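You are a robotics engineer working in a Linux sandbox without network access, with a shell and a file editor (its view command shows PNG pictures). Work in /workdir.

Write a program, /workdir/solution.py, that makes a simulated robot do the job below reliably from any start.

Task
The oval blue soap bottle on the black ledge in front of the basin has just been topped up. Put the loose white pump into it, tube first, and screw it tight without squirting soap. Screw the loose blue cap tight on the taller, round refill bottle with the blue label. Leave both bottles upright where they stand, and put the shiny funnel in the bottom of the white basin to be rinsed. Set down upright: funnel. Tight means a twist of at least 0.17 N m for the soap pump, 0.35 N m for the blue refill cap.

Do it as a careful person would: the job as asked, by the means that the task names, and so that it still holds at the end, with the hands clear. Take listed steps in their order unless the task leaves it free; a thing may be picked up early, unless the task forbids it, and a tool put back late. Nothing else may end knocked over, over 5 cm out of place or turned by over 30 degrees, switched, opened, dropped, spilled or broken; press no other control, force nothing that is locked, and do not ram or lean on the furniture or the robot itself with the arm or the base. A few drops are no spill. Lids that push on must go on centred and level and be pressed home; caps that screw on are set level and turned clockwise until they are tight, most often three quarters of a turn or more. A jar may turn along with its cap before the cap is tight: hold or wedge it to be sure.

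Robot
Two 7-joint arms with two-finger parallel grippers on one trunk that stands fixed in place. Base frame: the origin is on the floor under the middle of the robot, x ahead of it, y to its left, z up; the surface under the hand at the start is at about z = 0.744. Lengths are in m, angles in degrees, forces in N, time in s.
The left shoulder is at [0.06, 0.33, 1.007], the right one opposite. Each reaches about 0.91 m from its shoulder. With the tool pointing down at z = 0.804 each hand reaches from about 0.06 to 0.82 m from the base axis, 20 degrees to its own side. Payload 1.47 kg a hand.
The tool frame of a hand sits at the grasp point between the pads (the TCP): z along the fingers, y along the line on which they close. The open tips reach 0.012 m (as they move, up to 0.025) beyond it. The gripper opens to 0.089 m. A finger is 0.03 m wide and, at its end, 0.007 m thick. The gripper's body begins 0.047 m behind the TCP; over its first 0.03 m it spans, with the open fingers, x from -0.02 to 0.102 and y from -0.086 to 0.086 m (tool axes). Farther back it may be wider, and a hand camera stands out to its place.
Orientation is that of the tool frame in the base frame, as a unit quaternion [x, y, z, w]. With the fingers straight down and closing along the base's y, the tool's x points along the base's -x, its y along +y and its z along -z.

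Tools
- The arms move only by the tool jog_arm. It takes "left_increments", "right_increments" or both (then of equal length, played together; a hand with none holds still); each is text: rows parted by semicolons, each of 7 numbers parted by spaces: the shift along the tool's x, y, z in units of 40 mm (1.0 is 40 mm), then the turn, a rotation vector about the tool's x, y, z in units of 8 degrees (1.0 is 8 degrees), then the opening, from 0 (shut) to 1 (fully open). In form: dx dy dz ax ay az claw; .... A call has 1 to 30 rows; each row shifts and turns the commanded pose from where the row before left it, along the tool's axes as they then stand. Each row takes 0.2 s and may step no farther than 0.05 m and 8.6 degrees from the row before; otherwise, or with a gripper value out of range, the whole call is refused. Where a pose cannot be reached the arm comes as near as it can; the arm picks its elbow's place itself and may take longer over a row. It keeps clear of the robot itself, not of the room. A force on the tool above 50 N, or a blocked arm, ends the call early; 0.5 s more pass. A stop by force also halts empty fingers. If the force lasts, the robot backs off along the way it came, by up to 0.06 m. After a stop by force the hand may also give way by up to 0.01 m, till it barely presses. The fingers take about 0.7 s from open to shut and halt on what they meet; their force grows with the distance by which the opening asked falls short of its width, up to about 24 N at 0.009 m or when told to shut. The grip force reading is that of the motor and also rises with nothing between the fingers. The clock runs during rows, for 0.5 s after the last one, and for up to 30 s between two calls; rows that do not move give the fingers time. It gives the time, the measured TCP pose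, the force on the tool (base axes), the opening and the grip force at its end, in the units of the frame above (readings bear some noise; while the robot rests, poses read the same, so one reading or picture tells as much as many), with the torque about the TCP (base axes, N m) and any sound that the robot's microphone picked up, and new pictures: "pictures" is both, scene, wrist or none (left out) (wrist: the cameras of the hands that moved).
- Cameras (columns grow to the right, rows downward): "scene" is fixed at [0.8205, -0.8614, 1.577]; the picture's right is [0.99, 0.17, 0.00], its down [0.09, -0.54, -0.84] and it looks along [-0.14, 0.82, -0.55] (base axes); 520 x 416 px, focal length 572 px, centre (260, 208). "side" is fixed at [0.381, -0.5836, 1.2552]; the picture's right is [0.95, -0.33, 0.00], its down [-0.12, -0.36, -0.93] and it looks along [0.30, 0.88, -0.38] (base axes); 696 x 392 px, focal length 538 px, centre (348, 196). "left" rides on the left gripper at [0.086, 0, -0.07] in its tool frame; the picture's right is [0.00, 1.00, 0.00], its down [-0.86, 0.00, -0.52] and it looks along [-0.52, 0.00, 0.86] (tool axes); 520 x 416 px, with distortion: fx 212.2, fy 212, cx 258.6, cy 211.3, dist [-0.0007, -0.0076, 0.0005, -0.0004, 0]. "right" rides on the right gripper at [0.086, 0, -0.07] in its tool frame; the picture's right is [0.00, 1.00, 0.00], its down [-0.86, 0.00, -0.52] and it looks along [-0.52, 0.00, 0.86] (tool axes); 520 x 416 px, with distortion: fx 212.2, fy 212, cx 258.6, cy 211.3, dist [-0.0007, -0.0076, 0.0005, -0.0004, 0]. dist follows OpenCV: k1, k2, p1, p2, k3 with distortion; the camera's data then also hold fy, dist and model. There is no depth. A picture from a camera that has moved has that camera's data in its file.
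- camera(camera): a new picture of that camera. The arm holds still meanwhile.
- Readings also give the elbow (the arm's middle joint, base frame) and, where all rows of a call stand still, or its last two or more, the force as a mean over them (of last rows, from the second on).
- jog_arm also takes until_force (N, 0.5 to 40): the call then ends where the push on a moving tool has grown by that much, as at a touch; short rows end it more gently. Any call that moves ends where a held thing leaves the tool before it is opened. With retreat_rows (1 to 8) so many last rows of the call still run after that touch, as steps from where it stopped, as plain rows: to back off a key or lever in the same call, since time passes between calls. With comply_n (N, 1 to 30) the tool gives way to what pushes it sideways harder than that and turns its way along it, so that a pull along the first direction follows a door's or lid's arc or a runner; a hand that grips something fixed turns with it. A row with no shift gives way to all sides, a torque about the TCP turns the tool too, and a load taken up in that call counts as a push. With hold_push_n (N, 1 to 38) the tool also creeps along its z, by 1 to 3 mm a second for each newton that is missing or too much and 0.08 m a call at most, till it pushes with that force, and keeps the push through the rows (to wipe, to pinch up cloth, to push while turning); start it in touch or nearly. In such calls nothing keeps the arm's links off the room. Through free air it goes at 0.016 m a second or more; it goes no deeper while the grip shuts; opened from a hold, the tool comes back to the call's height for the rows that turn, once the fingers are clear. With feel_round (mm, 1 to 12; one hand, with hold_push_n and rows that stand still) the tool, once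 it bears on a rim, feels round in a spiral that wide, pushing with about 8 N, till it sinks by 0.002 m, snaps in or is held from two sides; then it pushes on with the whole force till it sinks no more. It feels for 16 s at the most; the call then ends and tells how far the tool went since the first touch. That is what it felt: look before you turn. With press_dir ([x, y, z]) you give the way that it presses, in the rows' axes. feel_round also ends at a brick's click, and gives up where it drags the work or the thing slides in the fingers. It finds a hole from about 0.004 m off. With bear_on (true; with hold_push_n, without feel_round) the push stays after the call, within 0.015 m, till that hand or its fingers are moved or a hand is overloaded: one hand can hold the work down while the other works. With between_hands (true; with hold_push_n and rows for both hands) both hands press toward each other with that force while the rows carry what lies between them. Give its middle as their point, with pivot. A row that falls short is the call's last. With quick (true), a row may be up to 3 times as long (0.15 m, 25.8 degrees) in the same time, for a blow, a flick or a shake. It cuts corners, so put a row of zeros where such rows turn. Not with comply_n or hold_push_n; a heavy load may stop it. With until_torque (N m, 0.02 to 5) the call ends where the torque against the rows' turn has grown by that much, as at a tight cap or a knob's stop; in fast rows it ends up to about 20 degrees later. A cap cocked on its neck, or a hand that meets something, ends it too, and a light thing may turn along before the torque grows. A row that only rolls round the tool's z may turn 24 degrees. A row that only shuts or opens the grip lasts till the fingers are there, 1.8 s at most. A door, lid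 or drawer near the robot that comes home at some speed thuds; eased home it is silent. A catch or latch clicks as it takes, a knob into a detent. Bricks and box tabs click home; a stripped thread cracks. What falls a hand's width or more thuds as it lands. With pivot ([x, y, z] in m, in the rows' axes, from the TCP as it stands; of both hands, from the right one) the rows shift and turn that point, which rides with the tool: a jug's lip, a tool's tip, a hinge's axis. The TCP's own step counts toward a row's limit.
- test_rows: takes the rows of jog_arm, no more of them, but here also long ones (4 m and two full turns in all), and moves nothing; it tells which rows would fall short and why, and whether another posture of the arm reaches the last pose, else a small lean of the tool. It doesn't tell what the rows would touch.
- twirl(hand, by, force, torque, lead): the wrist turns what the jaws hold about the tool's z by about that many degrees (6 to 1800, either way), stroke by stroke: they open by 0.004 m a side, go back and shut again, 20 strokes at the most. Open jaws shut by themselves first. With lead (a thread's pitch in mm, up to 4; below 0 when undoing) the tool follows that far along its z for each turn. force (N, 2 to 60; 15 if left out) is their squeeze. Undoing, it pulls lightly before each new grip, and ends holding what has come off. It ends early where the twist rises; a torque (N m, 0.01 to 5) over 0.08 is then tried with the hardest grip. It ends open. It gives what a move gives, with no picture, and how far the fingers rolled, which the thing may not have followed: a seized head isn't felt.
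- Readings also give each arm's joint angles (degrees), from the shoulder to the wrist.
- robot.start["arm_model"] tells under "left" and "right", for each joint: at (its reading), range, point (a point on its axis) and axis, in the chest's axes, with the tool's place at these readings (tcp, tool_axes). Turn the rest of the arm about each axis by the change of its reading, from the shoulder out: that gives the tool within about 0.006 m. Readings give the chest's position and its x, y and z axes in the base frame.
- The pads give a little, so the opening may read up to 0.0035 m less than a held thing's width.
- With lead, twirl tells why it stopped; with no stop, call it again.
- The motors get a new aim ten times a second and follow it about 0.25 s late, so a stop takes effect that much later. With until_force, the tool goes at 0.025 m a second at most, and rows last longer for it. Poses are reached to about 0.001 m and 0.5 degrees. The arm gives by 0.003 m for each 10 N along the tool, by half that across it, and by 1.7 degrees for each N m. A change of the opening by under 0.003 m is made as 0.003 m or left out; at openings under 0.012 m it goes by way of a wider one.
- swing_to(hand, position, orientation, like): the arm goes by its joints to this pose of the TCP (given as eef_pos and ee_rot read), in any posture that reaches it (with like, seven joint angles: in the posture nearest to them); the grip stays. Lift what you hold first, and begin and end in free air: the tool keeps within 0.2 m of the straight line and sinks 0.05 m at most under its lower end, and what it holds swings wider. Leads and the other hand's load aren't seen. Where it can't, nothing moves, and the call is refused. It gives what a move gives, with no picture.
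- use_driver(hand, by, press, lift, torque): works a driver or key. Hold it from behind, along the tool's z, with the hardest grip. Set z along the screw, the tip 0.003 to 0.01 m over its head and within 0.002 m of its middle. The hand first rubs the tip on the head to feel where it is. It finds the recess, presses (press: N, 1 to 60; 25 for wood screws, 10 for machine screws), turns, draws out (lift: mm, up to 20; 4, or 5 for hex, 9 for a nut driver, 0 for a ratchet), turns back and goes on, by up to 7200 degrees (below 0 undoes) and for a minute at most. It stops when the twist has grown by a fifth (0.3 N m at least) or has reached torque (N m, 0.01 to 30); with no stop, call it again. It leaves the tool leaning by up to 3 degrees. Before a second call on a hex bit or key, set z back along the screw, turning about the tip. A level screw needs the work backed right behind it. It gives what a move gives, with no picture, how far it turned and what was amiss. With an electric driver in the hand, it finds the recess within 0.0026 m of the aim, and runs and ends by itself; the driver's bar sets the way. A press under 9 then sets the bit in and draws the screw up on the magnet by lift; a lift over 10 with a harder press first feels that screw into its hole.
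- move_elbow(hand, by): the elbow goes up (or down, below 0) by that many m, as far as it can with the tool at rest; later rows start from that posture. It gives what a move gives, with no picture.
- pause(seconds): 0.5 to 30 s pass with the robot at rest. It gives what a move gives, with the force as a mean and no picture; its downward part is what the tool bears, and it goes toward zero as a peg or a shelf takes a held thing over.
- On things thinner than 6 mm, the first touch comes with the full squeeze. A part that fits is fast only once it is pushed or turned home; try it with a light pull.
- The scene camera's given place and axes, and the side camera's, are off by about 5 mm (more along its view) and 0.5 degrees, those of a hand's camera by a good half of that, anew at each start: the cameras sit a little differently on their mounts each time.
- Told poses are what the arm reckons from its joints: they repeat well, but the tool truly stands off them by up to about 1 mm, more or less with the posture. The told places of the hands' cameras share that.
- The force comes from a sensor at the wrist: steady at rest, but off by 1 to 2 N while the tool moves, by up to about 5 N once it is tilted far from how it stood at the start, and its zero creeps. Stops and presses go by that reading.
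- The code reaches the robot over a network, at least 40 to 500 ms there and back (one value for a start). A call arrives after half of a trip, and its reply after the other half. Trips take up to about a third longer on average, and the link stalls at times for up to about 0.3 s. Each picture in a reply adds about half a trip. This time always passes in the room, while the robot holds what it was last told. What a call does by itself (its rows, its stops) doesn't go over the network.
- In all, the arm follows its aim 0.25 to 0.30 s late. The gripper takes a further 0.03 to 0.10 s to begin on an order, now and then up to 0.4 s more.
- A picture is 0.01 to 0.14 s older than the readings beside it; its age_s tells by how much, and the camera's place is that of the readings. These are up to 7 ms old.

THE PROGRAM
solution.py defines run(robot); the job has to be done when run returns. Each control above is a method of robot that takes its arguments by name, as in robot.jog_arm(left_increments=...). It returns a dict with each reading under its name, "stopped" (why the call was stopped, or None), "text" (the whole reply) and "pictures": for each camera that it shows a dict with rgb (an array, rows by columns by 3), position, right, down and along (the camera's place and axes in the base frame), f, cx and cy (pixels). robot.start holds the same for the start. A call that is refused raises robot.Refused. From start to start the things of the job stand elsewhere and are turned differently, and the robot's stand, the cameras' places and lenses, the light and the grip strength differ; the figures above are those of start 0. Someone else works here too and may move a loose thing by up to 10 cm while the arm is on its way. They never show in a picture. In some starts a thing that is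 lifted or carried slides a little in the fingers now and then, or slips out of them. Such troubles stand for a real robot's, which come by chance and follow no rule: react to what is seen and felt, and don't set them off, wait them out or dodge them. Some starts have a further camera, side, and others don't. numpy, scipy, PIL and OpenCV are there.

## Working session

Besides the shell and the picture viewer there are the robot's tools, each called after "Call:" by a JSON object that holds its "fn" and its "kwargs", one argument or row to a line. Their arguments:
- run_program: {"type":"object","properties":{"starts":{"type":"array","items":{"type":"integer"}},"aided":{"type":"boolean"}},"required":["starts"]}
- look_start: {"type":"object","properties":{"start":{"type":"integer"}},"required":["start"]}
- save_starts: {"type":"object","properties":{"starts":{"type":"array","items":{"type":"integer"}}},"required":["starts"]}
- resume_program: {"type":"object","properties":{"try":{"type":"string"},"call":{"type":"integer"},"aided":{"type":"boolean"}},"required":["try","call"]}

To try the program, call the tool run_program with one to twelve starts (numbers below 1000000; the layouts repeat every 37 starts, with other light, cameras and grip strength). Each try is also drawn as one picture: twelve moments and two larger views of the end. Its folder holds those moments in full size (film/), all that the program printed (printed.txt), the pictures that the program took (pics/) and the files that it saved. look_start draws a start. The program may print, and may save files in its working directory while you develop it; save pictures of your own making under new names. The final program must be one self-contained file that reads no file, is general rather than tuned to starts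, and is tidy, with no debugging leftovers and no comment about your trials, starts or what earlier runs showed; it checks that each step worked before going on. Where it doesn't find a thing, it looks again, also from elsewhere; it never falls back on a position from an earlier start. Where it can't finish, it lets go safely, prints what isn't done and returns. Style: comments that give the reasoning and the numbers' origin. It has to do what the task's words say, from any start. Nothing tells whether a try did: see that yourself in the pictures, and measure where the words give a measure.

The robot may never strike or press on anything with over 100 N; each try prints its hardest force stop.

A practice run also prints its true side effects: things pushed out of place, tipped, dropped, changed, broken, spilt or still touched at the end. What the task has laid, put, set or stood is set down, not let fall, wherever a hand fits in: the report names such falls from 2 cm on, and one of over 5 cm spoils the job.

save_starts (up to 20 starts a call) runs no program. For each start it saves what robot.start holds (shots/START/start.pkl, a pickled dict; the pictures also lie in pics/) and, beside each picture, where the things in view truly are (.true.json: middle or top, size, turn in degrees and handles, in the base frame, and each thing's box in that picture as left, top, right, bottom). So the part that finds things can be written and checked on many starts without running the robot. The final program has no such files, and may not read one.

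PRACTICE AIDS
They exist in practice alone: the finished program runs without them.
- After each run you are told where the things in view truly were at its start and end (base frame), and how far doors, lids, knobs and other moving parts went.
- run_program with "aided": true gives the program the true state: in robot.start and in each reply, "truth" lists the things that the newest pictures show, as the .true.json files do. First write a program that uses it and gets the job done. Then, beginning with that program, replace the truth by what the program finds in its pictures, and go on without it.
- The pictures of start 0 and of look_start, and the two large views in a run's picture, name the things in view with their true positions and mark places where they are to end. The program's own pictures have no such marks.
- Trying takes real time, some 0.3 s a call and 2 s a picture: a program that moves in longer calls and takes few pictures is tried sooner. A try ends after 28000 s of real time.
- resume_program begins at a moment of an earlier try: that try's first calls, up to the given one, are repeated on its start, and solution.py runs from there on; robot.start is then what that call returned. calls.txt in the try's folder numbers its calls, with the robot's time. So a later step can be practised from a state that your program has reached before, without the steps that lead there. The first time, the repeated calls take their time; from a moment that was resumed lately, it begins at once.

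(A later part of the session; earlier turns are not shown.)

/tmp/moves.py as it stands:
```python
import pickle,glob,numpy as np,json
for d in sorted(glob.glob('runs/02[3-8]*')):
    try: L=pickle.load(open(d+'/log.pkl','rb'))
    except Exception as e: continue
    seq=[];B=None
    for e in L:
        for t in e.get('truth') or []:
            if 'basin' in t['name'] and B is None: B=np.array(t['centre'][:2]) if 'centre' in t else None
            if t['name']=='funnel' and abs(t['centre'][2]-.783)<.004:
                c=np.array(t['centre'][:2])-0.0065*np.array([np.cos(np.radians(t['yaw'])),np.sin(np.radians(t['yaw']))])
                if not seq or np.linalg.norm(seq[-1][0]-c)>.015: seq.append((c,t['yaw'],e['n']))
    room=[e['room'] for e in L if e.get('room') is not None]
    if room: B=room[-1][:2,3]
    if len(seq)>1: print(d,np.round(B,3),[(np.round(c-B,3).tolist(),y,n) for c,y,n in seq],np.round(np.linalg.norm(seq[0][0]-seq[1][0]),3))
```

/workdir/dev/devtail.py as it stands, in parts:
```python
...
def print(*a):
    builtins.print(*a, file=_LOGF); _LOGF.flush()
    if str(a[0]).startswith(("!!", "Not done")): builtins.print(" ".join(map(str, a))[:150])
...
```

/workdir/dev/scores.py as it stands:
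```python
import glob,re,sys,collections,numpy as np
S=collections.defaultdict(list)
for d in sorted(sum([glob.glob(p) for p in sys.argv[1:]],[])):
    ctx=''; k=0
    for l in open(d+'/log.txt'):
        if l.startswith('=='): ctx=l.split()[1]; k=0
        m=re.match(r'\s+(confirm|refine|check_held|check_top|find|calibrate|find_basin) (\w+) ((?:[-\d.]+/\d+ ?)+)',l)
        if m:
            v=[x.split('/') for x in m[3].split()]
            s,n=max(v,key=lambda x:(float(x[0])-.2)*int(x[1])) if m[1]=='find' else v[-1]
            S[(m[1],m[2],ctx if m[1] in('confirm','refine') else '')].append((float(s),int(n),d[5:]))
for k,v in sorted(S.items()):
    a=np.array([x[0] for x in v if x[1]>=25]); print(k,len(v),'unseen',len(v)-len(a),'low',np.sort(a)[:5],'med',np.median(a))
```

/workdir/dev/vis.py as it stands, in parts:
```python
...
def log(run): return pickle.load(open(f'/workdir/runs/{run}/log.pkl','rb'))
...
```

Call:
{"fn": "run_program", "kwargs": {
  "starts": [130,148,149,150,151,152,153,154,155,156,157,158],
  "aided": true
}}

```text
start 130: the program ran to its end; ended at 446 s after 211 calls; force stops 0; side effects: none; picture: runs/045_start130/film.png
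truly, at the start (base frame, m): blue soap bottle middle [0.516, 0.257, 0.805], turned -96.0 degrees; soap refill bottle middle [0.523, 0.084, 0.83], turned 32.0 degrees; funnel middle [0.503, 0.431, 0.783], turned 9.0 degrees; basin top [0.766, 0.27, 0.78], turned -90.0 degrees; soap pump head middle [0.504, 0.139, 0.755], slid to -0.0 (shut 0.0, open 0.011); spare pump head middle [0.521, -0.351, 0.895], slid to -0.0 (shut 0.0, open 0.011); soap pump middle [0.538, 0.215, 0.758], turned -19.0 degrees; blue refill cap middle [0.5, 0.34, 0.753], turned -90.0 degrees; spare pump middle [0.53, -0.35, 0.813], turned -82.0 degrees
truly, at the end (base frame, m): blue soap bottle middle [0.52, 0.257, 0.805], turned -96.0 degrees; soap refill bottle middle [0.523, 0.083, 0.83], turned 31.0 degrees; funnel middle [0.752, 0.339, 0.82], turned -36.0 degrees; basin top [0.766, 0.27, 0.78], turned -90.0 degrees; spare pump head middle [0.521, -0.351, 0.895], slid to -0.0 (shut 0.0, open 0.011); spare pump middle [0.53, -0.35, 0.813], turned -82.0 degrees; soap pump head middle [0.519, 0.266, 0.895], slid to -0.0 (shut 0.0, open 0.011); blue refill cap middle [0.523, 0.083, 0.91], turned -68.0 degrees; soap pump middle [0.52, 0.257, 0.813], turned -174.0 degrees; clear spare bottle middle [0.53, -0.35, 0.805], turned -82.0 degrees
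truly, parts that move: soap pump head slides from 0 (shut) to 11 (open) mm: -0 at the start, -0 to -0 on the way, -0 at the end; spare pump head slides from 0 (shut) to 11 (open) mm: -0 at the start, -0 to -0 on the way, -0 at the end; tap knob turns from 0 (shut) to 90 (open) degrees: 0 at the start, 0 to 0 on the way, 0 at the end; lotion pump head slides from 0 (shut) to 11 (open) mm: -0 at the start, -0 to -0 on the way, -0 at the end

start 148: the program ran to its end; ended at 397 s after 234 calls; force stops 0; side effects: none; picture: runs/045_start148/film.png
truly, at the start (base frame, m): blue soap bottle middle [0.666, 0.157, 0.805], turned -96.0 degrees; soap refill bottle middle [0.656, -0.031, 0.83], turned 98.0 degrees; funnel middle [0.718, 0.34, 0.783], turned -15.0 degrees; basin top [0.916, 0.17, 0.78], turned -90.0 degrees
truly, at the end (base frame, m): blue soap bottle middle [0.669, 0.158, 0.805], turned -96.0 degrees; soap refill bottle middle [0.657, -0.032, 0.83], turned 99.0 degrees; funnel middle [0.889, 0.237, 0.82], turned -75.0 degrees; basin top [0.916, 0.17, 0.78], turned -90.0 degrees
truly, parts that move: spare pump head slides from 0 (shut) to 11 (open) mm: -0 at the start, -0 to -0 on the way, -0 at the end; soap pump head slides from 0 (shut) to 11 (open) mm: -0 at the start, -0 to -0 on the way, -0 at the end; tap knob turns from 0 (shut) to 90 (open) degrees: 0 at the start, 0 to 0 on the way, 0 at the end

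start 149: the program ran to its end; ended at 411 s after 214 calls; force stops 0; side effects: none; picture: runs/045_start149/film.png
truly, at the start (base frame, m): blue soap bottle middle [0.566, 0.207, 0.805], turned -96.0 degrees; soap refill bottle middle [0.569, 0.032, 0.83], turned -165.0 degrees; funnel middle [0.593, 0.433, 0.783], turned 72.0 degrees; basin top [0.816, 0.22, 0.78], turned -90.0 degrees; soap pump head middle [0.554, 0.089, 0.755], slid to -0.0 (shut 0.0, open 0.011); soap pump middle [0.588, 0.165, 0.758], turned -19.0 degrees; blue refill cap middle [0.55, 0.29, 0.753], turned -90.0 degrees; spare pump head middle [0.571, -0.401, 0.895], slid to -0.0 (shut 0.0, open 0.011)
truly, at the end (base frame, m): blue soap bottle middle [0.565, 0.208, 0.805], turned -95.0 degrees; soap refill bottle middle [0.569, 0.032, 0.83], turned -165.0 degrees; funnel middle [0.792, 0.148, 0.82], turned 13.0 degrees; basin top [0.816, 0.22, 0.78], turned -90.0 degrees; spare pump head middle [0.571, -0.401, 0.895], slid to -0.0 (shut 0.0, open 0.011); soap pump head middle [0.564, 0.216, 0.895], slid to -0.0 (shut 0.0, open 0.011); spare pump middle [0.58, -0.4, 0.813], turned -82.0 degrees; soap pump middle [0.565, 0.208, 0.813], turned -171.0 degrees
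truly, parts that move: soap pump head slides from 0 (shut) to 11 (open) mm: -0 at the start, -0 to -0 on the way, -0 at the end; spare pump head slides from 0 (shut) to 11 (open) mm: -0 at the start, -0 to -0 on the way, -0 at the end; tap knob turns from 0 (shut) to 90 (open) degrees: 0 at the start, 0 to 0 on the way, 0 at the end

start 150: the program ran to its end; ended at 450 s after 232 calls; force stops 0; side effects: none; picture: runs/045_start150/film.png
truly, at the start (base frame, m): blue soap bottle middle [0.616, 0.207, 0.805], turned -96.0 degrees; soap refill bottle middle [0.635, 0.039, 0.83], turned 126.0 degrees; funnel middle [0.601, 0.409, 0.783], turned -22.0 degrees; basin top [0.866, 0.22, 0.78], turned -90.0 degrees; blue refill cap middle [0.6, 0.29, 0.753], turned -90.0 degrees; soap pump middle [0.638, 0.165, 0.758], turned -19.0 degrees
truly, at the end (base frame, m): blue soap bottle middle [0.618, 0.206, 0.805], turned -97.0 degrees; soap refill bottle middle [0.635, 0.039, 0.83], turned 127.0 degrees; funnel middle [0.838, 0.289, 0.82], turned -113.0 degrees; basin top [0.866, 0.22, 0.78], turned -90.0 degrees; spare pump head middle [0.621, -0.401, 0.895], slid to -0.0 (shut 0.0, open 0.011); soap pump head middle [0.617, 0.214, 0.895], slid to -0.0 (shut 0.0, open 0.011); spare pump middle [0.63, -0.4, 0.813], turned -82.0 degrees
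truly, parts that move: spare pump head slides from 0 (shut) to 11 (open) mm: -0 at the start, -0 to -0 on the way, -0 at the end; tap knob turns from 0 (shut) to 90 (open) degrees: 0 at the start, 0 to 0 on the way, 0 at the end; soap pump head slides from 0 (shut) to 11 (open) mm: -0 at the start, -0 to -0 on the way, -0 at the end
!! #189 rinse_funnel the funnel is not where it was

start 151: the program ran to its end; ended at 355 s after 202 calls; force stops 0; side effects: none; picture: runs/045_start151/film.png
truly, at the start (base frame, m): blue soap bottle middle [0.566, 0.257, 0.805], turned -96.0 degrees; soap refill bottle middle [0.59, 0.013, 0.83], turned 55.0 degrees; funnel middle [0.612, 0.474, 0.783], turned -117.0 degrees; basin top [0.816, 0.27, 0.78], turned -90.0 degrees; blue refill cap middle [0.55, 0.34, 0.753], turned -90.0 degrees; soap pump head middle [0.554, 0.139, 0.755], slid to -0.0 (shut 0.0, open 0.011); soap pump middle [0.588, 0.215, 0.758], turned -19.0 degrees; spare pump head middle [0.571, -0.351, 0.895], slid to -0.0 (shut 0.0, open 0.011); spare pump middle [0.58, -0.35, 0.813], turned -82.0 degrees
truly, at the end (base frame, m): blue soap bottle middle [0.563, 0.255, 0.805], turned -97.0 degrees; soap refill bottle middle [0.589, 0.013, 0.83], turned 54.0 degrees; funnel middle [0.779, 0.198, 0.821], turned 168.0 degrees; basin top [0.816, 0.27, 0.78], turned -90.0 degrees; spare pump head middle [0.571, -0.351, 0.895], slid to -0.0 (shut 0.0, open 0.011); soap pump head middle [0.558, 0.262, 0.895], slid to -0.0 (shut 0.0, open 0.011); spare pump middle [0.58, -0.35, 0.813], turned -82.0 degrees; soap pump middle [0.563, 0.255, 0.813], turned -148.0 degrees
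truly, parts that move: soap pump head slides from 0 (shut) to 11 (open) mm: -0 at the start, -0 to -0 on the way, -0 at the end; spare pump head slides from 0 (shut) to 11 (open) mm: -0 at the start, -0 to -0 on the way, -0 at the end; tap knob turns from 0 (shut) to 90 (open) degrees: 0 at the start, 0 to 0 on the way, 0 at the end

start 152: the program ran to its end; ended at 385 s after 204 calls; force stops 0; side effects: none; picture: runs/045_start152/film.png
truly, at the start (base frame, m): blue soap bottle middle [0.516, 0.207, 0.805], turned -96.0 degrees; soap refill bottle middle [0.524, -0.01, 0.83], turned 169.0 degrees; funnel middle [0.519, 0.434, 0.783], turned 41.0 degrees; basin top [0.766, 0.22, 0.78], turned -90.0 degrees; blue refill cap middle [0.5, 0.29, 0.753], turned -90.0 degrees; soap pump head middle [0.504, 0.089, 0.755], slid to -0.0 (shut 0.0, open 0.011); soap pump middle [0.538, 0.165, 0.758], turned -19.0 degrees; tap knob middle [0.869, 0.216, 1.034], turned to 0.0 degrees (shut 0.0, open 90.0); spare pump head middle [0.521, -0.401, 0.895], slid to -0.0 (shut 0.0, open 0.011)
truly, at the end (base frame, m): blue soap bottle middle [0.518, 0.205, 0.805], turned -96.0 degrees; soap refill bottle middle [0.525, -0.01, 0.83], turned 169.0 degrees; funnel middle [0.74, 0.147, 0.82], turned -19.0 degrees; basin top [0.766, 0.22, 0.78], turned -90.0 degrees; spare pump head middle [0.521, -0.401, 0.895], slid to -0.0 (shut 0.0, open 0.011); soap pump head middle [0.515, 0.213, 0.895], slid to -0.0 (shut 0.0, open 0.011); spare pump middle [0.53, -0.4, 0.813], turned -82.0 degrees; soap pump middle [0.518, 0.205, 0.813], turned -162.0 degrees; blue refill cap middle [0.525, -0.01, 0.91], turned -125.0 degrees; clear spare bottle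 middle [0.53, -0.4, 0.805], turned -82.0 degrees
truly, parts that move: soap pump head slides from 0 (shut) to 11 (open) mm: -0 at the start, -0 to -0 on the way, -0 at the end; tap knob turns from 0 (shut) to 90 (open) degrees: 0 at the start, 0 to 0 on the way, 0 at the end; spare pump head slides from 0 (shut) to 11 (open) mm: -0 at the start, -0 to -0 on the way, -0 at the end

start 153: the program ran to its end; ended at 441 s after 239 calls; force stops 0; side effects: none; picture: runs/045_start153/film.png
truly, at the start (base frame, m): blue soap bottle middle [0.616, 0.207, 0.805], turned -96.0 degrees; soap refill bottle middle [0.622, -0.024, 0.83], turned -129.0 degrees; funnel middle [0.678, 0.414, 0.783], turned 106.0 degrees; basin top [0.866, 0.22, 0.78], turned -90.0 degrees; soap pump head middle [0.604, 0.089, 0.755], slid to -0.0 (shut 0.0, open 0.011); blue refill cap middle [0.6, 0.29, 0.753], turned -90.0 degrees; soap pump middle [0.638, 0.165, 0.758], turned -19.0 degrees
truly, at the end (base frame, m): blue soap bottle middle [0.618, 0.205, 0.805], turned -95.0 degrees; soap refill bottle middle [0.621, -0.025, 0.83], turned -135.0 degrees; funnel middle [0.84, 0.298, 0.821], turned 76.0 degrees; basin top [0.866, 0.22, 0.78], turned -90.0 degrees; spare pump head middle [0.621, -0.401, 0.895], slid to -0.0 (shut 0.0, open 0.011); soap pump head middle [0.616, 0.214, 0.895], slid to -0.0 (shut 0.0, open 0.011); spare pump middle [0.63, -0.4, 0.813], turned -82.0 degrees
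truly, parts that move: soap pump head slides from 0 (shut) to 11 (open) mm: -0 at the start, -0 to -0 on the way, -0 at the end; spare pump head slides from 0 (shut) to 11 (open) mm: -0 at the start, -0 to -0 on the way, -0 at the end; tap knob turns from 0 (shut) to 90 (open) degrees: 0 at the start, 0 to 0 on the way, 0 at the end

start 154: the program ran to its end; ended at 449 s after 230 calls; force stops 0; side effects: none; picture: runs/045_start154/film.png
truly, at the start (base frame, m): blue soap bottle middle [0.666, 0.157, 0.805], turned -96.0 degrees; soap refill bottle middle [0.681, -0.016, 0.83], turned -98.0 degrees; funnel middle [0.666, 0.4, 0.783], turned -157.0 degrees; basin top [0.916, 0.17, 0.78], turned -90.0 degrees; soap pump head middle [0.654, 0.039, 0.755], slid to -0.0 (shut 0.0, open 0.011); blue refill cap middle [0.65, 0.24, 0.753], turned -90.0 degrees
truly, at the end (base frame, m): blue soap bottle middle [0.666, 0.158, 0.805], turned -95.0 degrees; soap refill bottle middle [0.681, -0.015, 0.83], turned -99.0 degrees; funnel middle [0.888, 0.248, 0.821], turned 100.0 degrees; basin top [0.916, 0.17, 0.78], turned -90.0 degrees
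truly, parts that move: soap pump head slides from 0 (shut) to 11 (open) mm: -0 at the start, -0 to -0 on the way, -0 at the end; spare pump head slides from 0 (shut) to 11 (open) mm: -0 at the start, -0 to -0 on the way, -0 at the end; tap knob turns from 0 (shut) to 90 (open) degrees: 0 at the start, 0 to 0 on the way, 0 at the end

start 155: the program ran to its end; ended at 392 s after 221 calls; force stops 0; side effects: none; picture: runs/045_start155/film.png
truly, at the start (base frame, m): blue soap bottle middle [0.516, 0.207, 0.805], turned -96.0 degrees; soap refill bottle middle [0.507, -0.034, 0.83], turned -54.0 degrees; funnel middle [0.507, 0.43, 0.783], turned 43.0 degrees; basin top [0.766, 0.22, 0.78], turned -90.0 degrees; soap pump head middle [0.504, 0.089, 0.755], slid to -0.0 (shut 0.0, open 0.011); blue refill cap middle [0.5, 0.29, 0.753], turned -90.0 degrees; soap pump middle [0.538, 0.165, 0.758], turned -19.0 degrees; spare pump head middle [0.521, -0.401, 0.895], slid to -0.0 (shut 0.0, open 0.011)
truly, at the end (base frame, m): blue soap bottle middle [0.518, 0.206, 0.805], turned -96.0 degrees; soap refill bottle middle [0.507, -0.034, 0.83], turned -53.0 degrees; funnel middle [0.736, 0.288, 0.82], turned -92.0 degrees; basin top [0.766, 0.22, 0.78], turned -90.0 degrees; spare pump head middle [0.521, -0.401, 0.895], slid to -0.0 (shut 0.0, open 0.011); soap pump head middle [0.515, 0.214, 0.895], slid to -0.0 (shut 0.0, open 0.011); spare pump middle [0.53, -0.4, 0.813], turned -82.0 degrees; blue refill cap middle [0.507, -0.034, 0.91], turned -128.0 degrees; soap pump middle [0.518, 0.206, 0.813], turned -159.0 degrees; clear spare bottle middle [0.53, -0.4, 0.805], turned -82.0 degrees
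truly, parts that move: soap pump head slides from 0 (shut) to 11 (open) mm: -0 at the start, -0 to -0 on the way, -0 at the end; spare pump head slides from 0 (shut) to 11 (open) mm: -0 at the start, -0 to -0 on the way, -0 at the end; tap knob turns from 0 (shut) to 90 (open) degrees: 0 at the start, 0 to 0 on the way, 0 at the end

start 156: the program ran to its end; ended at 377 s after 199 calls; force stops 0; side effects: none; picture: runs/045_start156/film.png
truly, at the start (base frame, m): blue soap bottle middle [0.516, 0.207, 0.805], turned -96.0 degrees; soap refill bottle middle [0.536, 0.019, 0.83], turned -118.0 degrees; funnel middle [0.55, 0.382, 0.783], turned 91.0 degrees; basin top [0.766, 0.22, 0.78], turned -90.0 degrees; blue refill cap middle [0.5, 0.29, 0.753], turned -90.0 degrees; soap pump head middle [0.504, 0.089, 0.755], slid to -0.0 (shut 0.0, open 0.011); soap pump middle [0.538, 0.165, 0.758], turned -19.0 degrees; spare pump head middle [0.521, -0.401, 0.895], slid to -0.0 (shut 0.0, open 0.011)
truly, at the end (base frame, m): blue soap bottle middle [0.517, 0.206, 0.805], turned -95.0 degrees; soap refill bottle middle [0.536, 0.019, 0.83], turned -119.0 degrees; funnel middle [0.742, 0.151, 0.82], turned 45.0 degrees; basin top [0.766, 0.22, 0.78], turned -90.0 degrees; spare pump head middle [0.521, -0.401, 0.895], slid to -0.0 (shut 0.0, open 0.011); soap pump head middle [0.515, 0.214, 0.895], slid to -0.0 (shut 0.0, open 0.011); spare pump middle [0.53, -0.4, 0.813], turned -82.0 degrees; soap pump middle [0.517, 0.206, 0.813], turned -167.0 degrees; clear spare bottle middle [0.53, -0.4, 0.805], turned -82.0 degrees; blue refill cap middle [0.536, 0.019, 0.91], turned 159.0 degrees
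truly, parts that move: soap pump head slides from 0 (shut) to 11 (open) mm: -0 at the start, -0 to -0 on the way, -0 at the end; spare pump head slides from 0 (shut) to 11 (open) mm: -0 at the start, -0 to -0 on the way, -0 at the end; tap knob turns from 0 (shut) to 90 (open) degrees: 0 at the start, 0 to 0 on the way, 0 at the end

start 157: the program ran to its end; ended at 416 s after 212 calls; force stops 0; side effects: none; picture: runs/045_start157/film.png
truly, at the start (base frame, m): blue soap bottle middle [0.516, 0.207, 0.805], turned -96.0 degrees; soap refill bottle middle [0.539, 0.0, 0.83], turned 14.0 degrees; funnel middle [0.498, 0.404, 0.783], turned 177.0 degrees; basin top [0.766, 0.22, 0.78], turned -90.0 degrees; blue refill cap middle [0.5, 0.29, 0.753], turned -90.0 degrees; soap pump head middle [0.504, 0.09, 0.755], slid to -0.0 (shut 0.0, open 0.011); soap pump middle [0.538, 0.165, 0.758], turned -19.0 degrees; spare pump head middle [0.522, -0.401, 0.895], slid to -0.0 (shut 0.0, open 0.011); spare pump middle [0.53, -0.4, 0.813], turned -82.0 degrees
truly, at the end (base frame, m): blue soap bottle middle [0.518, 0.207, 0.805], turned -95.0 degrees; soap refill bottle middle [0.538, 0.0, 0.83], turned 15.0 degrees; funnel middle [0.737, 0.148, 0.82], turned 131.0 degrees; basin top [0.766, 0.22, 0.78], turned -90.0 degrees; spare pump head middle [0.522, -0.401, 0.895], slid to -0.0 (shut 0.0, open 0.011); soap pump head middle [0.514, 0.215, 0.895], slid to -0.0 (shut 0.0, open 0.011); spare pump middle [0.53, -0.4, 0.813], turned -82.0 degrees; soap pump middle [0.518, 0.207, 0.813], turned -155.0 degrees; clear spare bottle middle [0.53, -0.4, 0.805], turned -82.0 degrees; blue refill cap middle [0.538, 0.0, 0.91], turned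 -174.0 degrees
truly, parts that move: soap pump head slides from 0 (shut) to 11 (open) mm: -0 at the start, -0 to -0 on the way, -0 at the end; spare pump head slides from 0 (shut) to 11 (open) mm: -0 at the start, -0 to -0 on the way, -0 at the end; tap knob turns from 0 (shut) to 90 (open) degrees: 0 at the start, 0 to 0 on the way, 0 at the end

start 158: the program ran to its end; ended at 383 s after 203 calls; force stops 0; side effects: none; picture: runs/045_start158/film.png
truly, at the start (base frame, m): blue soap bottle middle [0.516, 0.207, 0.805], turned -96.0 degrees; soap refill bottle middle [0.532, -0.031, 0.83], turned -68.0 degrees; funnel middle [0.535, 0.429, 0.783], turned 111.0 degrees; basin top [0.766, 0.22, 0.78], turned -90.0 degrees; blue refill cap middle [0.5, 0.29, 0.753], turned -90.0 degrees; soap pump middle [0.538, 0.165, 0.758], turned -19.0 degrees; soap pump head middle [0.504, 0.089, 0.755], slid to -0.0 (shut 0.0, open 0.011); spare pump head middle [0.521, -0.401, 0.895], slid to -0.0 (shut 0.0, open 0.011); tap knob middle [0.869, 0.216, 1.034], turned to 0.0 degrees (shut 0.0, open 90.0)
truly, at the end (base frame, m): blue soap bottle middle [0.516, 0.208, 0.805], turned -94.0 degrees; soap refill bottle middle [0.532, -0.03, 0.83], turned -67.0 degrees; funnel middle [0.749, 0.154, 0.82], turned 66.0 degrees; basin top [0.766, 0.22, 0.78], turned -90.0 degrees; spare pump head middle [0.521, -0.401, 0.895], slid to -0.0 (shut 0.0, open 0.011); soap pump head middle [0.51, 0.215, 0.895], slid to -0.0 (shut 0.0, open 0.011); spare pump middle [0.53, -0.4, 0.813], turned -82.0 degrees; soap pump middle [0.516, 0.208, 0.813], turned -143.0 degrees; blue refill cap middle [0.532, -0.03, 0.91], turned -172.0 degrees;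 clear spare bottle middle [0.53, -0.4, 0.805], turned -82.0 degrees
truly, parts that move: soap pump head slides from 0 (shut) to 11 (open) mm: -0 at the start, -0 to -0 on the way, -0 at the end; spare pump head slides from 0 (shut) to 11 (open) mm: -0 at the start, -0 to -0 on the way, -0 at the end; tap knob turns from 0 (shut) to 90 (open) degrees: 0 at the start, 0 to 0 on the way, 0 at the end
```

```bash
cd /workdir; python3 dev/summ.py runs/045* | grep -v "check_top pump weak" | cut -c1-200; python3 dev/scores.py 'runs/045*' | cut -c1-200
```

```text
045_start130 pump:3 260 536/0.25 cap:101 199 379 453/0.53 Fmax 7 cpu 35.
045_start148 pump:1 269 429 533/0.26 cap:101 109 239 369 447/0.54 Fmax 7 cpu 33.
       check_held pump err [-2.4  1.8  0.7] 0.55/222
       check_top pump err [1. 3. 1.] 0.54/312
       check_held funnel weak 0.39/58
045_start149 pump:4 260 440 529/0.24 cap:1 230 410 461/0.52 Fmax 7 cpu 24.
       refine soap err [ 3.  -0.1  0. ] 0.46/198
045_start150 pump:1 249 459 534/0.28 cap:1 199 399 456/0.50 Fmax 10 cpu 31.
       refine soap err [ 2.4  1.9 -0. ] 0.48/47
       refine funnel err [-42.8 -26.5  -0. ] 0.17/68
       !! #189 rinse_funnel the funnel is not where it was
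045_start151 pump:2 289 534/0.25 cap:101 209 400 462/0.54 Fmax 6 cpu 24.
045_start152 pump:1 280 460 532/0.23 cap:101 200 380 448/0.48 Fmax 3 cpu 31.
045_start153 pump:3 249 469 536/0.27 cap:101 129 259 389 468/0.56 Fmax 6 cpu 37.
       check_held pump weak 0.40/173
045_start154 pump:2 239 460 536/0.27 cap:1 80 199 319 419 447/0.49 Fmax 5 cpu 39.
       refine soap err [ 3.3 -0.4  0. ] 0.50/198
045_start155 pump:1 280 534/0.24 cap:101 240 420 447/0.54 Fmax 5 cpu 55.
       #66 refused swing_to right it found no way there; nothing moved
       #67 refused swing_to right it found no way there; nothing moved
       #68 refused swing_to right it found no way there; nothing moved
       #69 refused swing_to right it found no way there; nothing moved
       #70 refused swing_to right it found no way there; nothing moved
       #71 refused swing_to right it found no way there; nothing moved
       #72 refused swing_to right it found no way there; nothing moved
       #73 refused swing_to right it found no way there; nothing moved
045_start156 pump:1 270 450 534/0.26 cap:101 120 410 443/0.48 Fmax 4 cpu 38.
045_start157 pump:1 279 459 532/0.24 cap:101 109 299 453/0.49 Fmax 6 cpu 39.
045_start158 pump:1 289 469 529/0.23 cap:101 109 339 446/0.49 Fmax 5 cpu 37.
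       find refill err [-3.2  0.9  0. ] 0.55/238
       refine soap weak 0.17/3
('calibrate', 'left', '') 12 unseen 0 low [0.68 0.7  0.7  0.71 0.71] med 0.73
('calibrate', 'right', '') 12 unseen 0 low [0.63 0.66 0.68 0.69 0.71] med 0.715
('check_held', 'cap', '') 36 unseen 0 low [0.48 0.5  0.5  0.51 0.52] med 0.555
('check_held', 'funnel', '') 12 unseen 0 low [0.39 0.48 0.51 0.53 0.53] med 0.555
('check_held', 'pump', '') 87 unseen 0 low [0.4  0.46 0.46 0.46 0.47] med 0.55
('check_top', 'cap', '') 28 unseen 0 low [0.59 0.59 0.6  0.62 0.63] med 0.66
('check_top', 'pump', '') 36 unseen 0 low [0.4  0.42 0.42 0.42 0.43] med 0.48
('find', 'cap', '') 12 unseen 0 low [0.67 0.69 0.69 0.69 0.69] med 0.705
('find', 'funnel', '') 13 unseen 0 low [0.63 0.66 0.67 0.67 0.68] med 0.68
('find', 'pump', '') 12 unseen 0 low [0.64 0.66 0.66 0.66 0.69] med 0.69
('find', 'refill', '') 12 unseen 0 low [0.51 0.54 0.55 0.56 0.57] med 0.575
('find', 'soap', '') 12 unseen 0 low [0.43 0.44 0.44 0.45 0.45] med 0.46
('find_basin', 'basin', '') 24 unseen 0 low [0.58 0.6  0.62 0.63 0.64] med 0.69
('refine', 'cap', 'take') 24 unseen 0 low [0.61 0.63 0.63 0.65 0.65] med 0.7
('refine', 'funnel', 'take') 38 unseen 0 low [0.17 0.5  0.5  0.5  0.5 ] med 0.675
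('refine', 'pump', 'take') 24 unseen 0 low [0.67 0.67 0.67 0.68 0.69] med 0.72
('refine', 'refill', 'hold') 12 unseen 0 low [0.37 0.38 0.38 0.38 0.38] med 0.39
('refine', 'refill', 'stroke') 12 unseen 0 low [0.39 0.4  0.41 0.42 0.42] med 0.435
('refine', 'soap', 'hold') 12 unseen 0 low [0.36 0.38 0.38 0.38 0.39] med 0.4
('refine', 'soap', 'stroke') 12 unseen 0 low [0.35 0.36 0.38 0.38 0.4 ] med 0.405
('refine', 'soap', 'thread_tube') 48 unseen 3 low [0.39 0.4  0.41 0.43 0.44] med 0.49
```

```bash
cd /workdir; ls runs/045_start155; head -c 1500 runs/045_start155/calls.txt; echo; ls runs/045_start155/pics | head; ls runs/045_start155/film; sed -n '/^#60 /,/^#80 /p' runs/045_start155/log.txt | cut -c1-220
```

```text
calls.txt
film
film.png
log.pkl
log.txt
pics
printed.txt
solution.py
1 5.1 s swing_to
2 8.6 s swing_to
3 9.8 s jog_arm
4 13.7 s jog_arm
5 14.5 s jog_arm
6 14.6 s camera
7 14.8 s camera
8 16.2 s swing_to
9 17.6 s swing_to
10 19.0 s swing_to
11 20.2 s jog_arm
12 25.3 s jog_arm
13 26.1 s jog_arm
14 26.2 s camera
15 26.4 s camera
16 28.7 s swing_to
17 31.1 s swing_to
18 33.0 s swing_to
19 34.9 s swing_to
20 36.4 s swing_to
21 38.0 s swing_to
22 38.8 s jog_arm
23 38.9 s camera
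24 40.7 s swing_to
25 42.1 s swing_to
26 43.7 s swing_to
27 45.1 s swing_to
28 46.5 s swing_to
29 49.0 s swing_to
30 50.7 s swing_to
31 51.4 s jog_arm
32 51.5 s camera
33 60.7 s jog_arm
34 62.4 s swing_to
35 63.8 s swing_to
36 64.6 s jog_arm
37 64.7 s camera
38 67.2 s jog_arm
39 67.2 s camera
40 68.7 s jog_arm
41 69.7 s jog_arm
42 73.9 s jog_arm
43 75.6 s swing_to
44 77.9 s swing_to
45 80.0 s swing_to
46 81.5 s jog_arm
47 81.6 s camera
48 82.5 s jog_arm
49 82.6 s camera
50 84.7 s jog_arm
51 84.8 s camera
52 87.5 s jog_arm
53 87.6 s camera
54 90.1 s jog_arm
55 90.2 s camera
56 91.3 s jog_arm
57 91.3 s camera
58 92.2 s jog_arm
59 95.6 s jog_arm
60 95.7 s camera
61 96.8 s jog_arm
62 97.9 s jog_arm
63 109.4 s swing_to
64 110.9 s swing_to
65 113.1 s swing_to
66 136.2 s swing_to
67 137.3 s swing_to
68 138.8 s swing_to
69 140.2 s swing_to
70 141.4 s swing_to
71 143.4 s swing_to
72 144.7 s jog_arm
73 144.7 s camera
74 148.0 s jog_arm
75 149.5 s jog_arm
76 150.5 s jog_arm
77 153.8 s jog_arm
78 154.6 s jog_arm
79 154.7 s camera
80 154.8 s camera
81 158.3 s jog_arm
82 159.5 s jog_arm
83
000_left.json
000_left.png
000_right.json
000_right.png
000_scene.json
000_scene.png
000_side.json
000_side.png
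008_left.json
008_left.png
00_0s.png
01_19s.png
02_42s.png
03_67s.png
04_88s.png
05_125s.png
06_154s.png
07_194s.png
08_232s.png
09_274s.png
10_344s.png
11_392s.png
#60 snap right 
   check_held pump 0.47/162 [0.5157 0.2073 0.8634] az -72 tilt 0.5 d [ 0.1  0.1 -0.4] ERR [ 0.1  1.3 -1.1] tilt 1 
#61 96.8 jog_arm right  [0.4976, 0.2043, 0.8708] q [76, 43, -13, 101, -112, 61, 151]  F [0.5, 1.1, 0.7] M [0.0, 0.13, -0.08] w 0.0451 0.1  
#62 97.9 jog_arm right  [0.4377, 0.1937, 0.8757] q [81, 38, -11, 110, -108, 66, 151]  F [1.1, 0.8, 0.4] M [0.02, 0.08, -0.04] w 0.0451 0.1  
== hold right pump cpu 13
#63 109.4 swing_to right  [0.7112, -0.0868, 1.3613] q [47, 31, -17, 75, -127, 82, 133] dq 0 F [0.1, 0.1, 0.7] M [0.03, 0.02, 0.1] w 0.0451 0.1  
#64 110.9 swing_to right  [0.4076, -0.4185, 1.7108] q [14, 24, -27, 38, -144, 97, 114] dq 3 F [0.3, -0.4, 1.4] M [-0.05, -0.22, 0.08] w 0.0451 0.1  
#65 113.1 swing_to right  [0.0317, -0.2463, 1.6803] q [-21, 17, -35, 5, -161, 114, 96] dq 4 F [0.0, -0.4, 1.8] M [-0.21, -0.24, -0.01] w 0.0451 0.1  
#66 refused swing_to right it found no way there; nothing moved
#67 refused swing_to right it found no way there; nothing moved
#68 refused swing_to right it found no way there; nothing moved
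#69 refused swing_to right it found no way there; nothing moved
#70 refused swing_to right it found no way there; nothing moved
#71 refused swing_to right it found no way there; nothing moved
#72 refused swing_to right it found no way there; nothing moved
#73 refused swing_to right it found no way there; nothing moved
#74 136.2 swing_to right  [0.1458, -0.4398, 1.7039] q [-15, 20, -19, 25, -151, 116, 100] dq 4 F [-0.5, -0.7, 2.8] M [-0.17, -0.41, -0.02] w 0.0451 0.0  
#75 137.3 swing_to right  [0.3484, -0.5499, 1.6351] q [-12, 29, 1, 33, -144, 114, 101] dq 4 F [-0.5, -0.7, 1.6] M [-0.06, -0.25, 0.02] w 0.0451 0.1  
#76 138.8 swing_to right  [0.6865, -0.3822, 1.2995] q [0, 36, 30, 69, -122, 115, 110] dq 4 F [-0.1, -0.3, 0.9] M [0.04, -0.03, 0.13] w 0.0451 0.0  
#77 140.2 swing_to right  [0.546, -0.0049, 1.0088] q [8, 43, 66, 102, -104, 114, 116] dq 3 F [-0.4, 0.7, 0.5] M [0.02, 0.05, 0.02] w 0.0451 0.0  
#78 141.4 swing_to right  [0.4085, 0.0704, 0.8039] q [26, 64, 60, 111, -112, 120, 134] dq 3 F [-0.1, 0.2, 0.0] M [0.02, 0.01, 0.02] w 0.0451 0.0  
#79 143.4 swing_to right  [0.4513, 0.2108, 0.8002] q [38, 70, 48, 92, -132, 106, 134] dq 0 F [0.2, 0.5, 0.0] M [0.0, 0.02, -0.03] w 0.0451 0.1  
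#80 144.7 jog_arm right  [0.4508, 0.2104, 0.7999] q [38, 70, 48, 92, -132, 105, 134]  F [0.7, 1.4, 0.5] M [0.0, 0.11, -0.17] w 0.0888 0.1  
```

View /workdir/runs/045_start155/film.png

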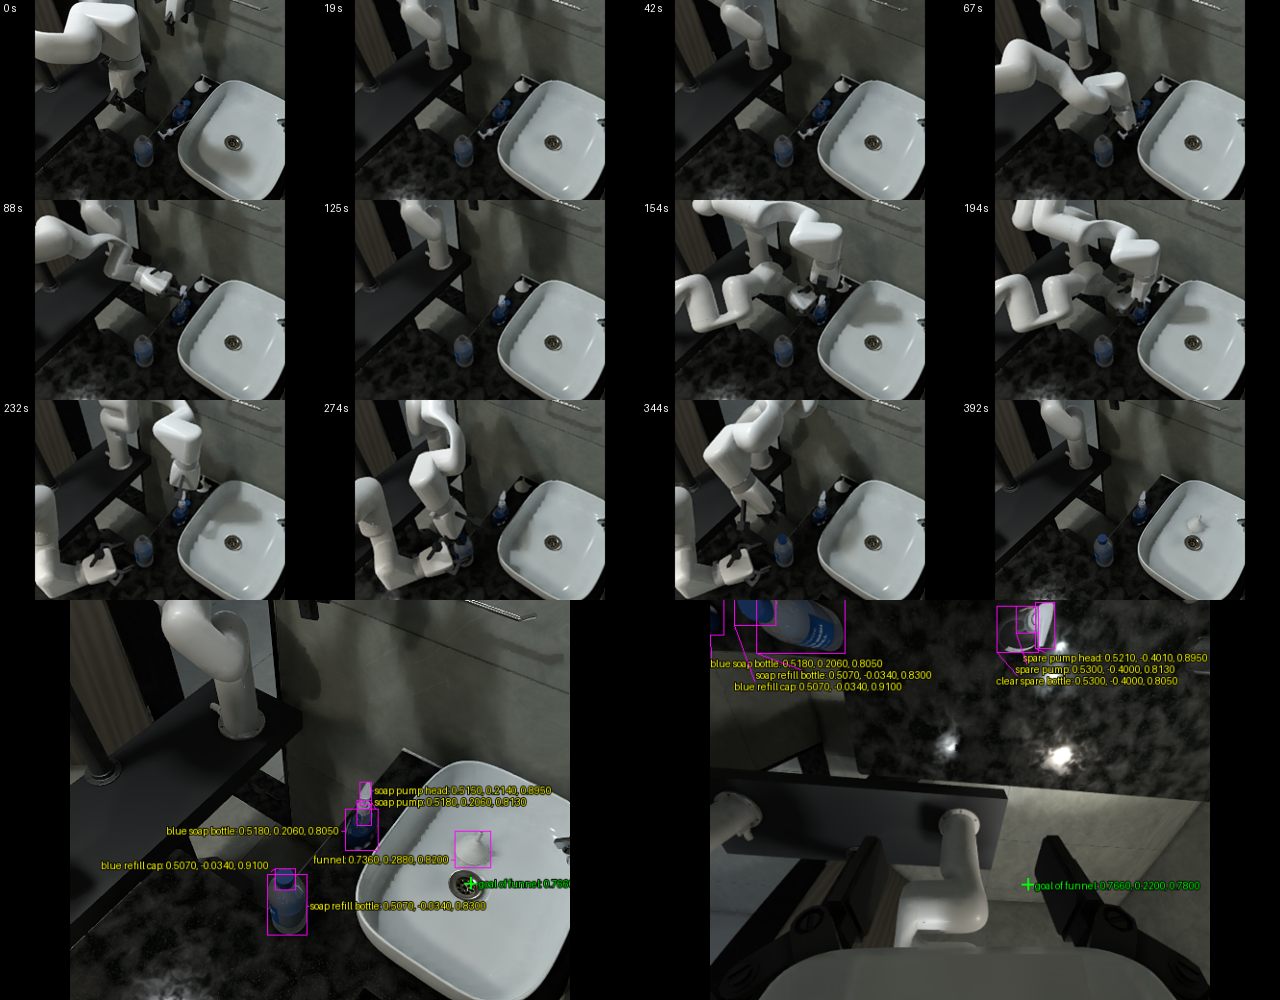

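```bash
cd /workdir; python3 - <<'E'
import glob,re
for d in sorted(glob.glob('runs/04[125]_*')):
    sec=''; hi=[]; ref=0
    for l in open(d+'/log.txt'):
        if l.startswith('=='): sec=' '.join(l.split()[1:4])
        m=re.match(r'#(\d+) [\d.]+ swing_to (\w+)  \[([-\d.]+), ([-\d.]+), ([-\d.]+)\] q (\[.*?\])',l)
        if m and float(m[5])>1.45: hi.append((int(m[1]),m[2],sec,float(m[5])))
        if 'refused' in l: ref+=1
    if hi or ref: print(d[5:],ref,hi)
E
cat dev/off.py; cat dev/moves.py; cat dev/live.py
```

```text
041_start111 1 []
041_start85 0 [(25, 'left', 'close_soap cpu 3', 1.4818), (26, 'left', 'close_soap cpu 3', 1.5068)]
041_start87 0 [(229, 'left', 'take left funnel', 1.517), (230, 'left', 'take left funnel', 1.7581), (231, 'left', 'take left funnel', 1.6749), (232, 'left', 'take left funnel', 1.4796)]
041_start88 0 [(29, 'left', 'close_soap cpu 4', 1.4877)]
041_start90 0 [(25, 'left', 'close_soap cpu 3', 1.4817), (26, 'left', 'close_soap cpu 3', 1.5067)]
041_start91 0 [(25, 'left', 'close_soap cpu 3', 1.483), (26, 'left', 'close_soap cpu 3', 1.5071), (199, 'left', 'rinse_funnel cpu 47', 1.4516)]
041_start92 0 [(26, 'left', 'close_soap cpu 3', 1.4821), (27, 'left', 'close_soap cpu 3', 1.5072)]
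042_start115 0 [(25, 'left', 'close_soap cpu 3', 1.4823), (26, 'left', 'close_soap cpu 3', 1.5073)]
042_start118 0 [(25, 'left', 'close_soap cpu 3', 1.4815), (26, 'left', 'close_soap cpu 3', 1.5068)]
042_start119 0 [(68, 'right', 'hold right pump', 1.814), (69, 'right', 'hold right pump', 1.4542), (215, 'left', 'take left funnel', 1.4934), (216, 'left', 'take left funnel', 1.5936)]
042_start120 0 [(25, 'left', 'close_soap cpu 3', 1.4817), (26, 'left', 'close_soap cpu 3', 1.5069)]
042_start121 0 [(25, 'left', 'close_soap cpu 3', 1.4806), (26, 'left', 'close_soap cpu 3', 1.5069)]
042_start122 1 [(25, 'left', 'close_soap cpu 3', 1.4817), (26, 'left', 'close_soap cpu 3', 1.507)]
042_start75 0 [(2, 'left', 'survey cpu 0', 1.5574), (3, 'left', 'survey cpu 0', 1.7624), (4, 'left', 'survey cpu 0', 1.8991), (5, 'left', 'survey cpu 0', 1.8897), (6, 'left', 'survey cpu 0', 1.8236), (7, 'left', 'survey cpu 0', 1.5462)]
045_start148 0 [(17, 'left', 'survey cpu 0', 1.5659)]
045_start152 0 [(25, 'left', 'close_soap cpu 3', 1.482), (26, 'left', 'close_soap cpu 3', 1.5068)]
045_start155 8 [(25, 'left', 'close_soap cpu 3', 1.4816), (26, 'left', 'close_soap cpu 3', 1.5063), (64, 'right', 'hold right pump', 1.7108), (65, 'right', 'hold right pump', 1.6803), (74, 'right', 'hold right pump', 1.7039), (75, 'right', 'hold right pump', 1.6351)]
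045_start157 0 [(25, 'left', 'close_soap cpu 3', 1.4818), (26, 'left', 'close_soap cpu 3', 1.5074)]
045_start158 0 [(25, 'left', 'close_soap cpu 3', 1.4827), (26, 'left', 'close_soap cpu 3', 1.5065)]
import glob,pickle,json,time,sys
for f in sorted(glob.glob('/workdir/dev/parts/[0-8]*.py')): exec(compile(open(f).read(),f,'exec'))
np.set_printoptions(precision=3,suppress=True,linewidth=200)
class Fake:
    class Refused(Exception): pass
    def __init__(s,n):
        s.start=pickle.load(open(f'/workdir/shots/{n}/start.pkl','rb')); s.r=dict(s.start); s.arms={h:Arm(s.start,h) for h in OTHER}; s.t=0; s.hops=0
        for h in OTHER: s.set(h,np.radians(s.r[h+'_joint angles']))
        s.start=dict(s.r)
    def set(s,h,q):
        p,R=s.arms[h].forward(q[None])[:2]; s.r=dict(s.r)
        s.r.update({h+'_joint angles':list(np.degrees(q)),h+'_eef_pos':list(p[0]),h+'_ee_rot':list(Rotation.from_matrix(R[0]).as_quat()),'t':s.t}); return s.r
    def swing_to(s,hand,position,orientation,like):
        s.t+=2; s.hops+=1; return s.set(hand,np.radians(like))
    def jog_arm(s,left_increments=None,right_increments=None,**k):
        h='left' if left_increments else 'right'; q=np.radians([s.r[h+'_joint angles']]); p,R=s.arms[h].forward(q)[:2]; T=pose(p[0],R[0]); s.t+=0.7
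        for row in (left_increments or right_increments).split(';'):
            v=np.array(row.split(),float); T=T@pose(v[:3]*0.04,Rotation.from_rotvec(v[3:6]*8,degrees=True).as_matrix()); q,ok=s.arms[h].solve(q,T,5); s.t+=0.2
            if not ok[0]: s.short=getattr(s,'short',0)+1
        s.set(h,q[0]); s.r[h+'_gripper_width']=max(v[6]*OPEN,s.width if hasattr(s,'width') else 0); return s.r
def truth(n):
    T={}
    for f in glob.glob(f'/workdir/shots/{n}/pics/*.true.json'):
        for t in json.load(open(f))['things']: T[t['name']]=t
    return T
def true_world(T):
    B=np.array(T['basin']['top'])*[1,1,0]
    th={}
    for k,n in dict(soap='blue soap bottle',refill='soap refill bottle',funnel='funnel').items():
        th[k]=pose([*T[n]['centre'][:2],LEDGE_Z],turn(UP,T[n]['yaw']))
    th['cap']=pose(B+[-0.266,0.07,LEDGE_Z])
    u=heading(71.3);x=unit(heading(161.3)-0.25*UP)
    th['pump']=pose(B+[-0.228,-0.055,0.7585]-0.0475*u,np.column_stack([x,np.cross(-u,x),-u]))
    return pose(B),th
def rig_for(n):
    r=Rig(Fake(n)); r.room,r.things=true_world(truth(n)); return r
def setq(r,h,q):
    r.reading=dict(r.reading); r.reading[h+'_joint angles']=list(np.degrees(q))

def why(r,h,q,car,ign=()):
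    C,R=r.arms[h].balls(q[None],car);C=C[0];o=OTHER[h]
    N,S=r.arms[o].balls(r.joints(o)[None],r.carried(o)); out={}
    d=cdist(C,N[0])-S-R[:,None]; out['arm']=(round(d.min(),3),np.unravel_index(d.argmin(),d.shape))
    d=room_clearance(r.room,C,R); out['room']=(round(d.min(),3),d.argmin(),place(np.linalg.inv(r.room),C[d.argmin()]))
    for n,T in r.things.items():
        b=balls_of(n,T); d=cdist(C,b[:,:3])-b[:,3]-R[:,None]; out[n]=(round(d.min(),3),d.min(1).argmin())
    d=cdist(C[14:],C[:9])-R[14:,None]-R[:9]; out['own']=round(d.min()-0.06,3)
    return str({k:v for k,v in out.items() if (v if k=='own' else v[0])<0.02}).replace('np.float64','').replace('np.int64','')
def rig_from(run,n,k=-1):
    L=pickle.load(open(f'/workdir/runs/{run}/log.pkl','rb')); e=L[k]; r=rig_for(n)
    for h in OTHER:
        r.robot.set(h,np.radians(e['read'][h+'_joint angles'])); r.robot.r[h+'_gripper_width']=e['read'][h+'_gripper_width']
    r.reading=r.robot.r; r.things=e['things']; r.room=e['room']; r.held=e['held']; return r
import glob,re,sys,numpy as np
n=0
for d in sorted(glob.glob('/workdir/runs/0*')):
    k=int(d.split('/')[-1][:3])
    if k<27 or k in (29,30,31,32,33,36,37,38,39,40,43,44): continue
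    try: t=open(d+'/log.txt').read()
    except: continue
    b=re.findall(r'find_basin basin .*\[([\d. ]+)\]',t)
    if not b: continue
    n+=1; B=np.array(b[-1].split(),float)
    f=[np.array(m.split(),float)[:2]-B for m in re.findall(r'find funnel .*?\[([\d. -]+)\] az',t)]
    if len(f)>1: print(d[-12:],f[0].round(3),'->',f[1].round(3),'%.3f'%np.linalg.norm(f[1]-f[0]))
print(n)
# helpers for logs of runs that used real sight
exec(open('/workdir/dev/vis.py').read())
class Replay:
    class Refused(Exception): pass
    def __init__(s,run): s.start=pickle.load(open('/workdir/shots/%d/start.pkl'%(int(run.split('start')[1].split('_')[0])%37%20),'rb'))
_L={}
def entries(run):
    if run not in _L: _L.clear(); _L[run]={e['n']:e for e in log(run)}
    return _L[run]
def rig_at(run,n):
    e=entries(run)[n]; r=Rig(Replay(run)); r.reading=e['read']; r.room=e['room']; r.mount=e['mounts']; r.things=dict(e['things']); r.held=dict(e['held']); r.claw=dict(e['claw']); r.picture=lambda c:e['pic']; return r
def look_at(run,n): return look(rig_at(run,n),entries(run)[n]['cam'])
def next_things(run,n):
    L=entries(run); k=[m for m in L if m>n]; return L[min(k)] if k else L[n]
```

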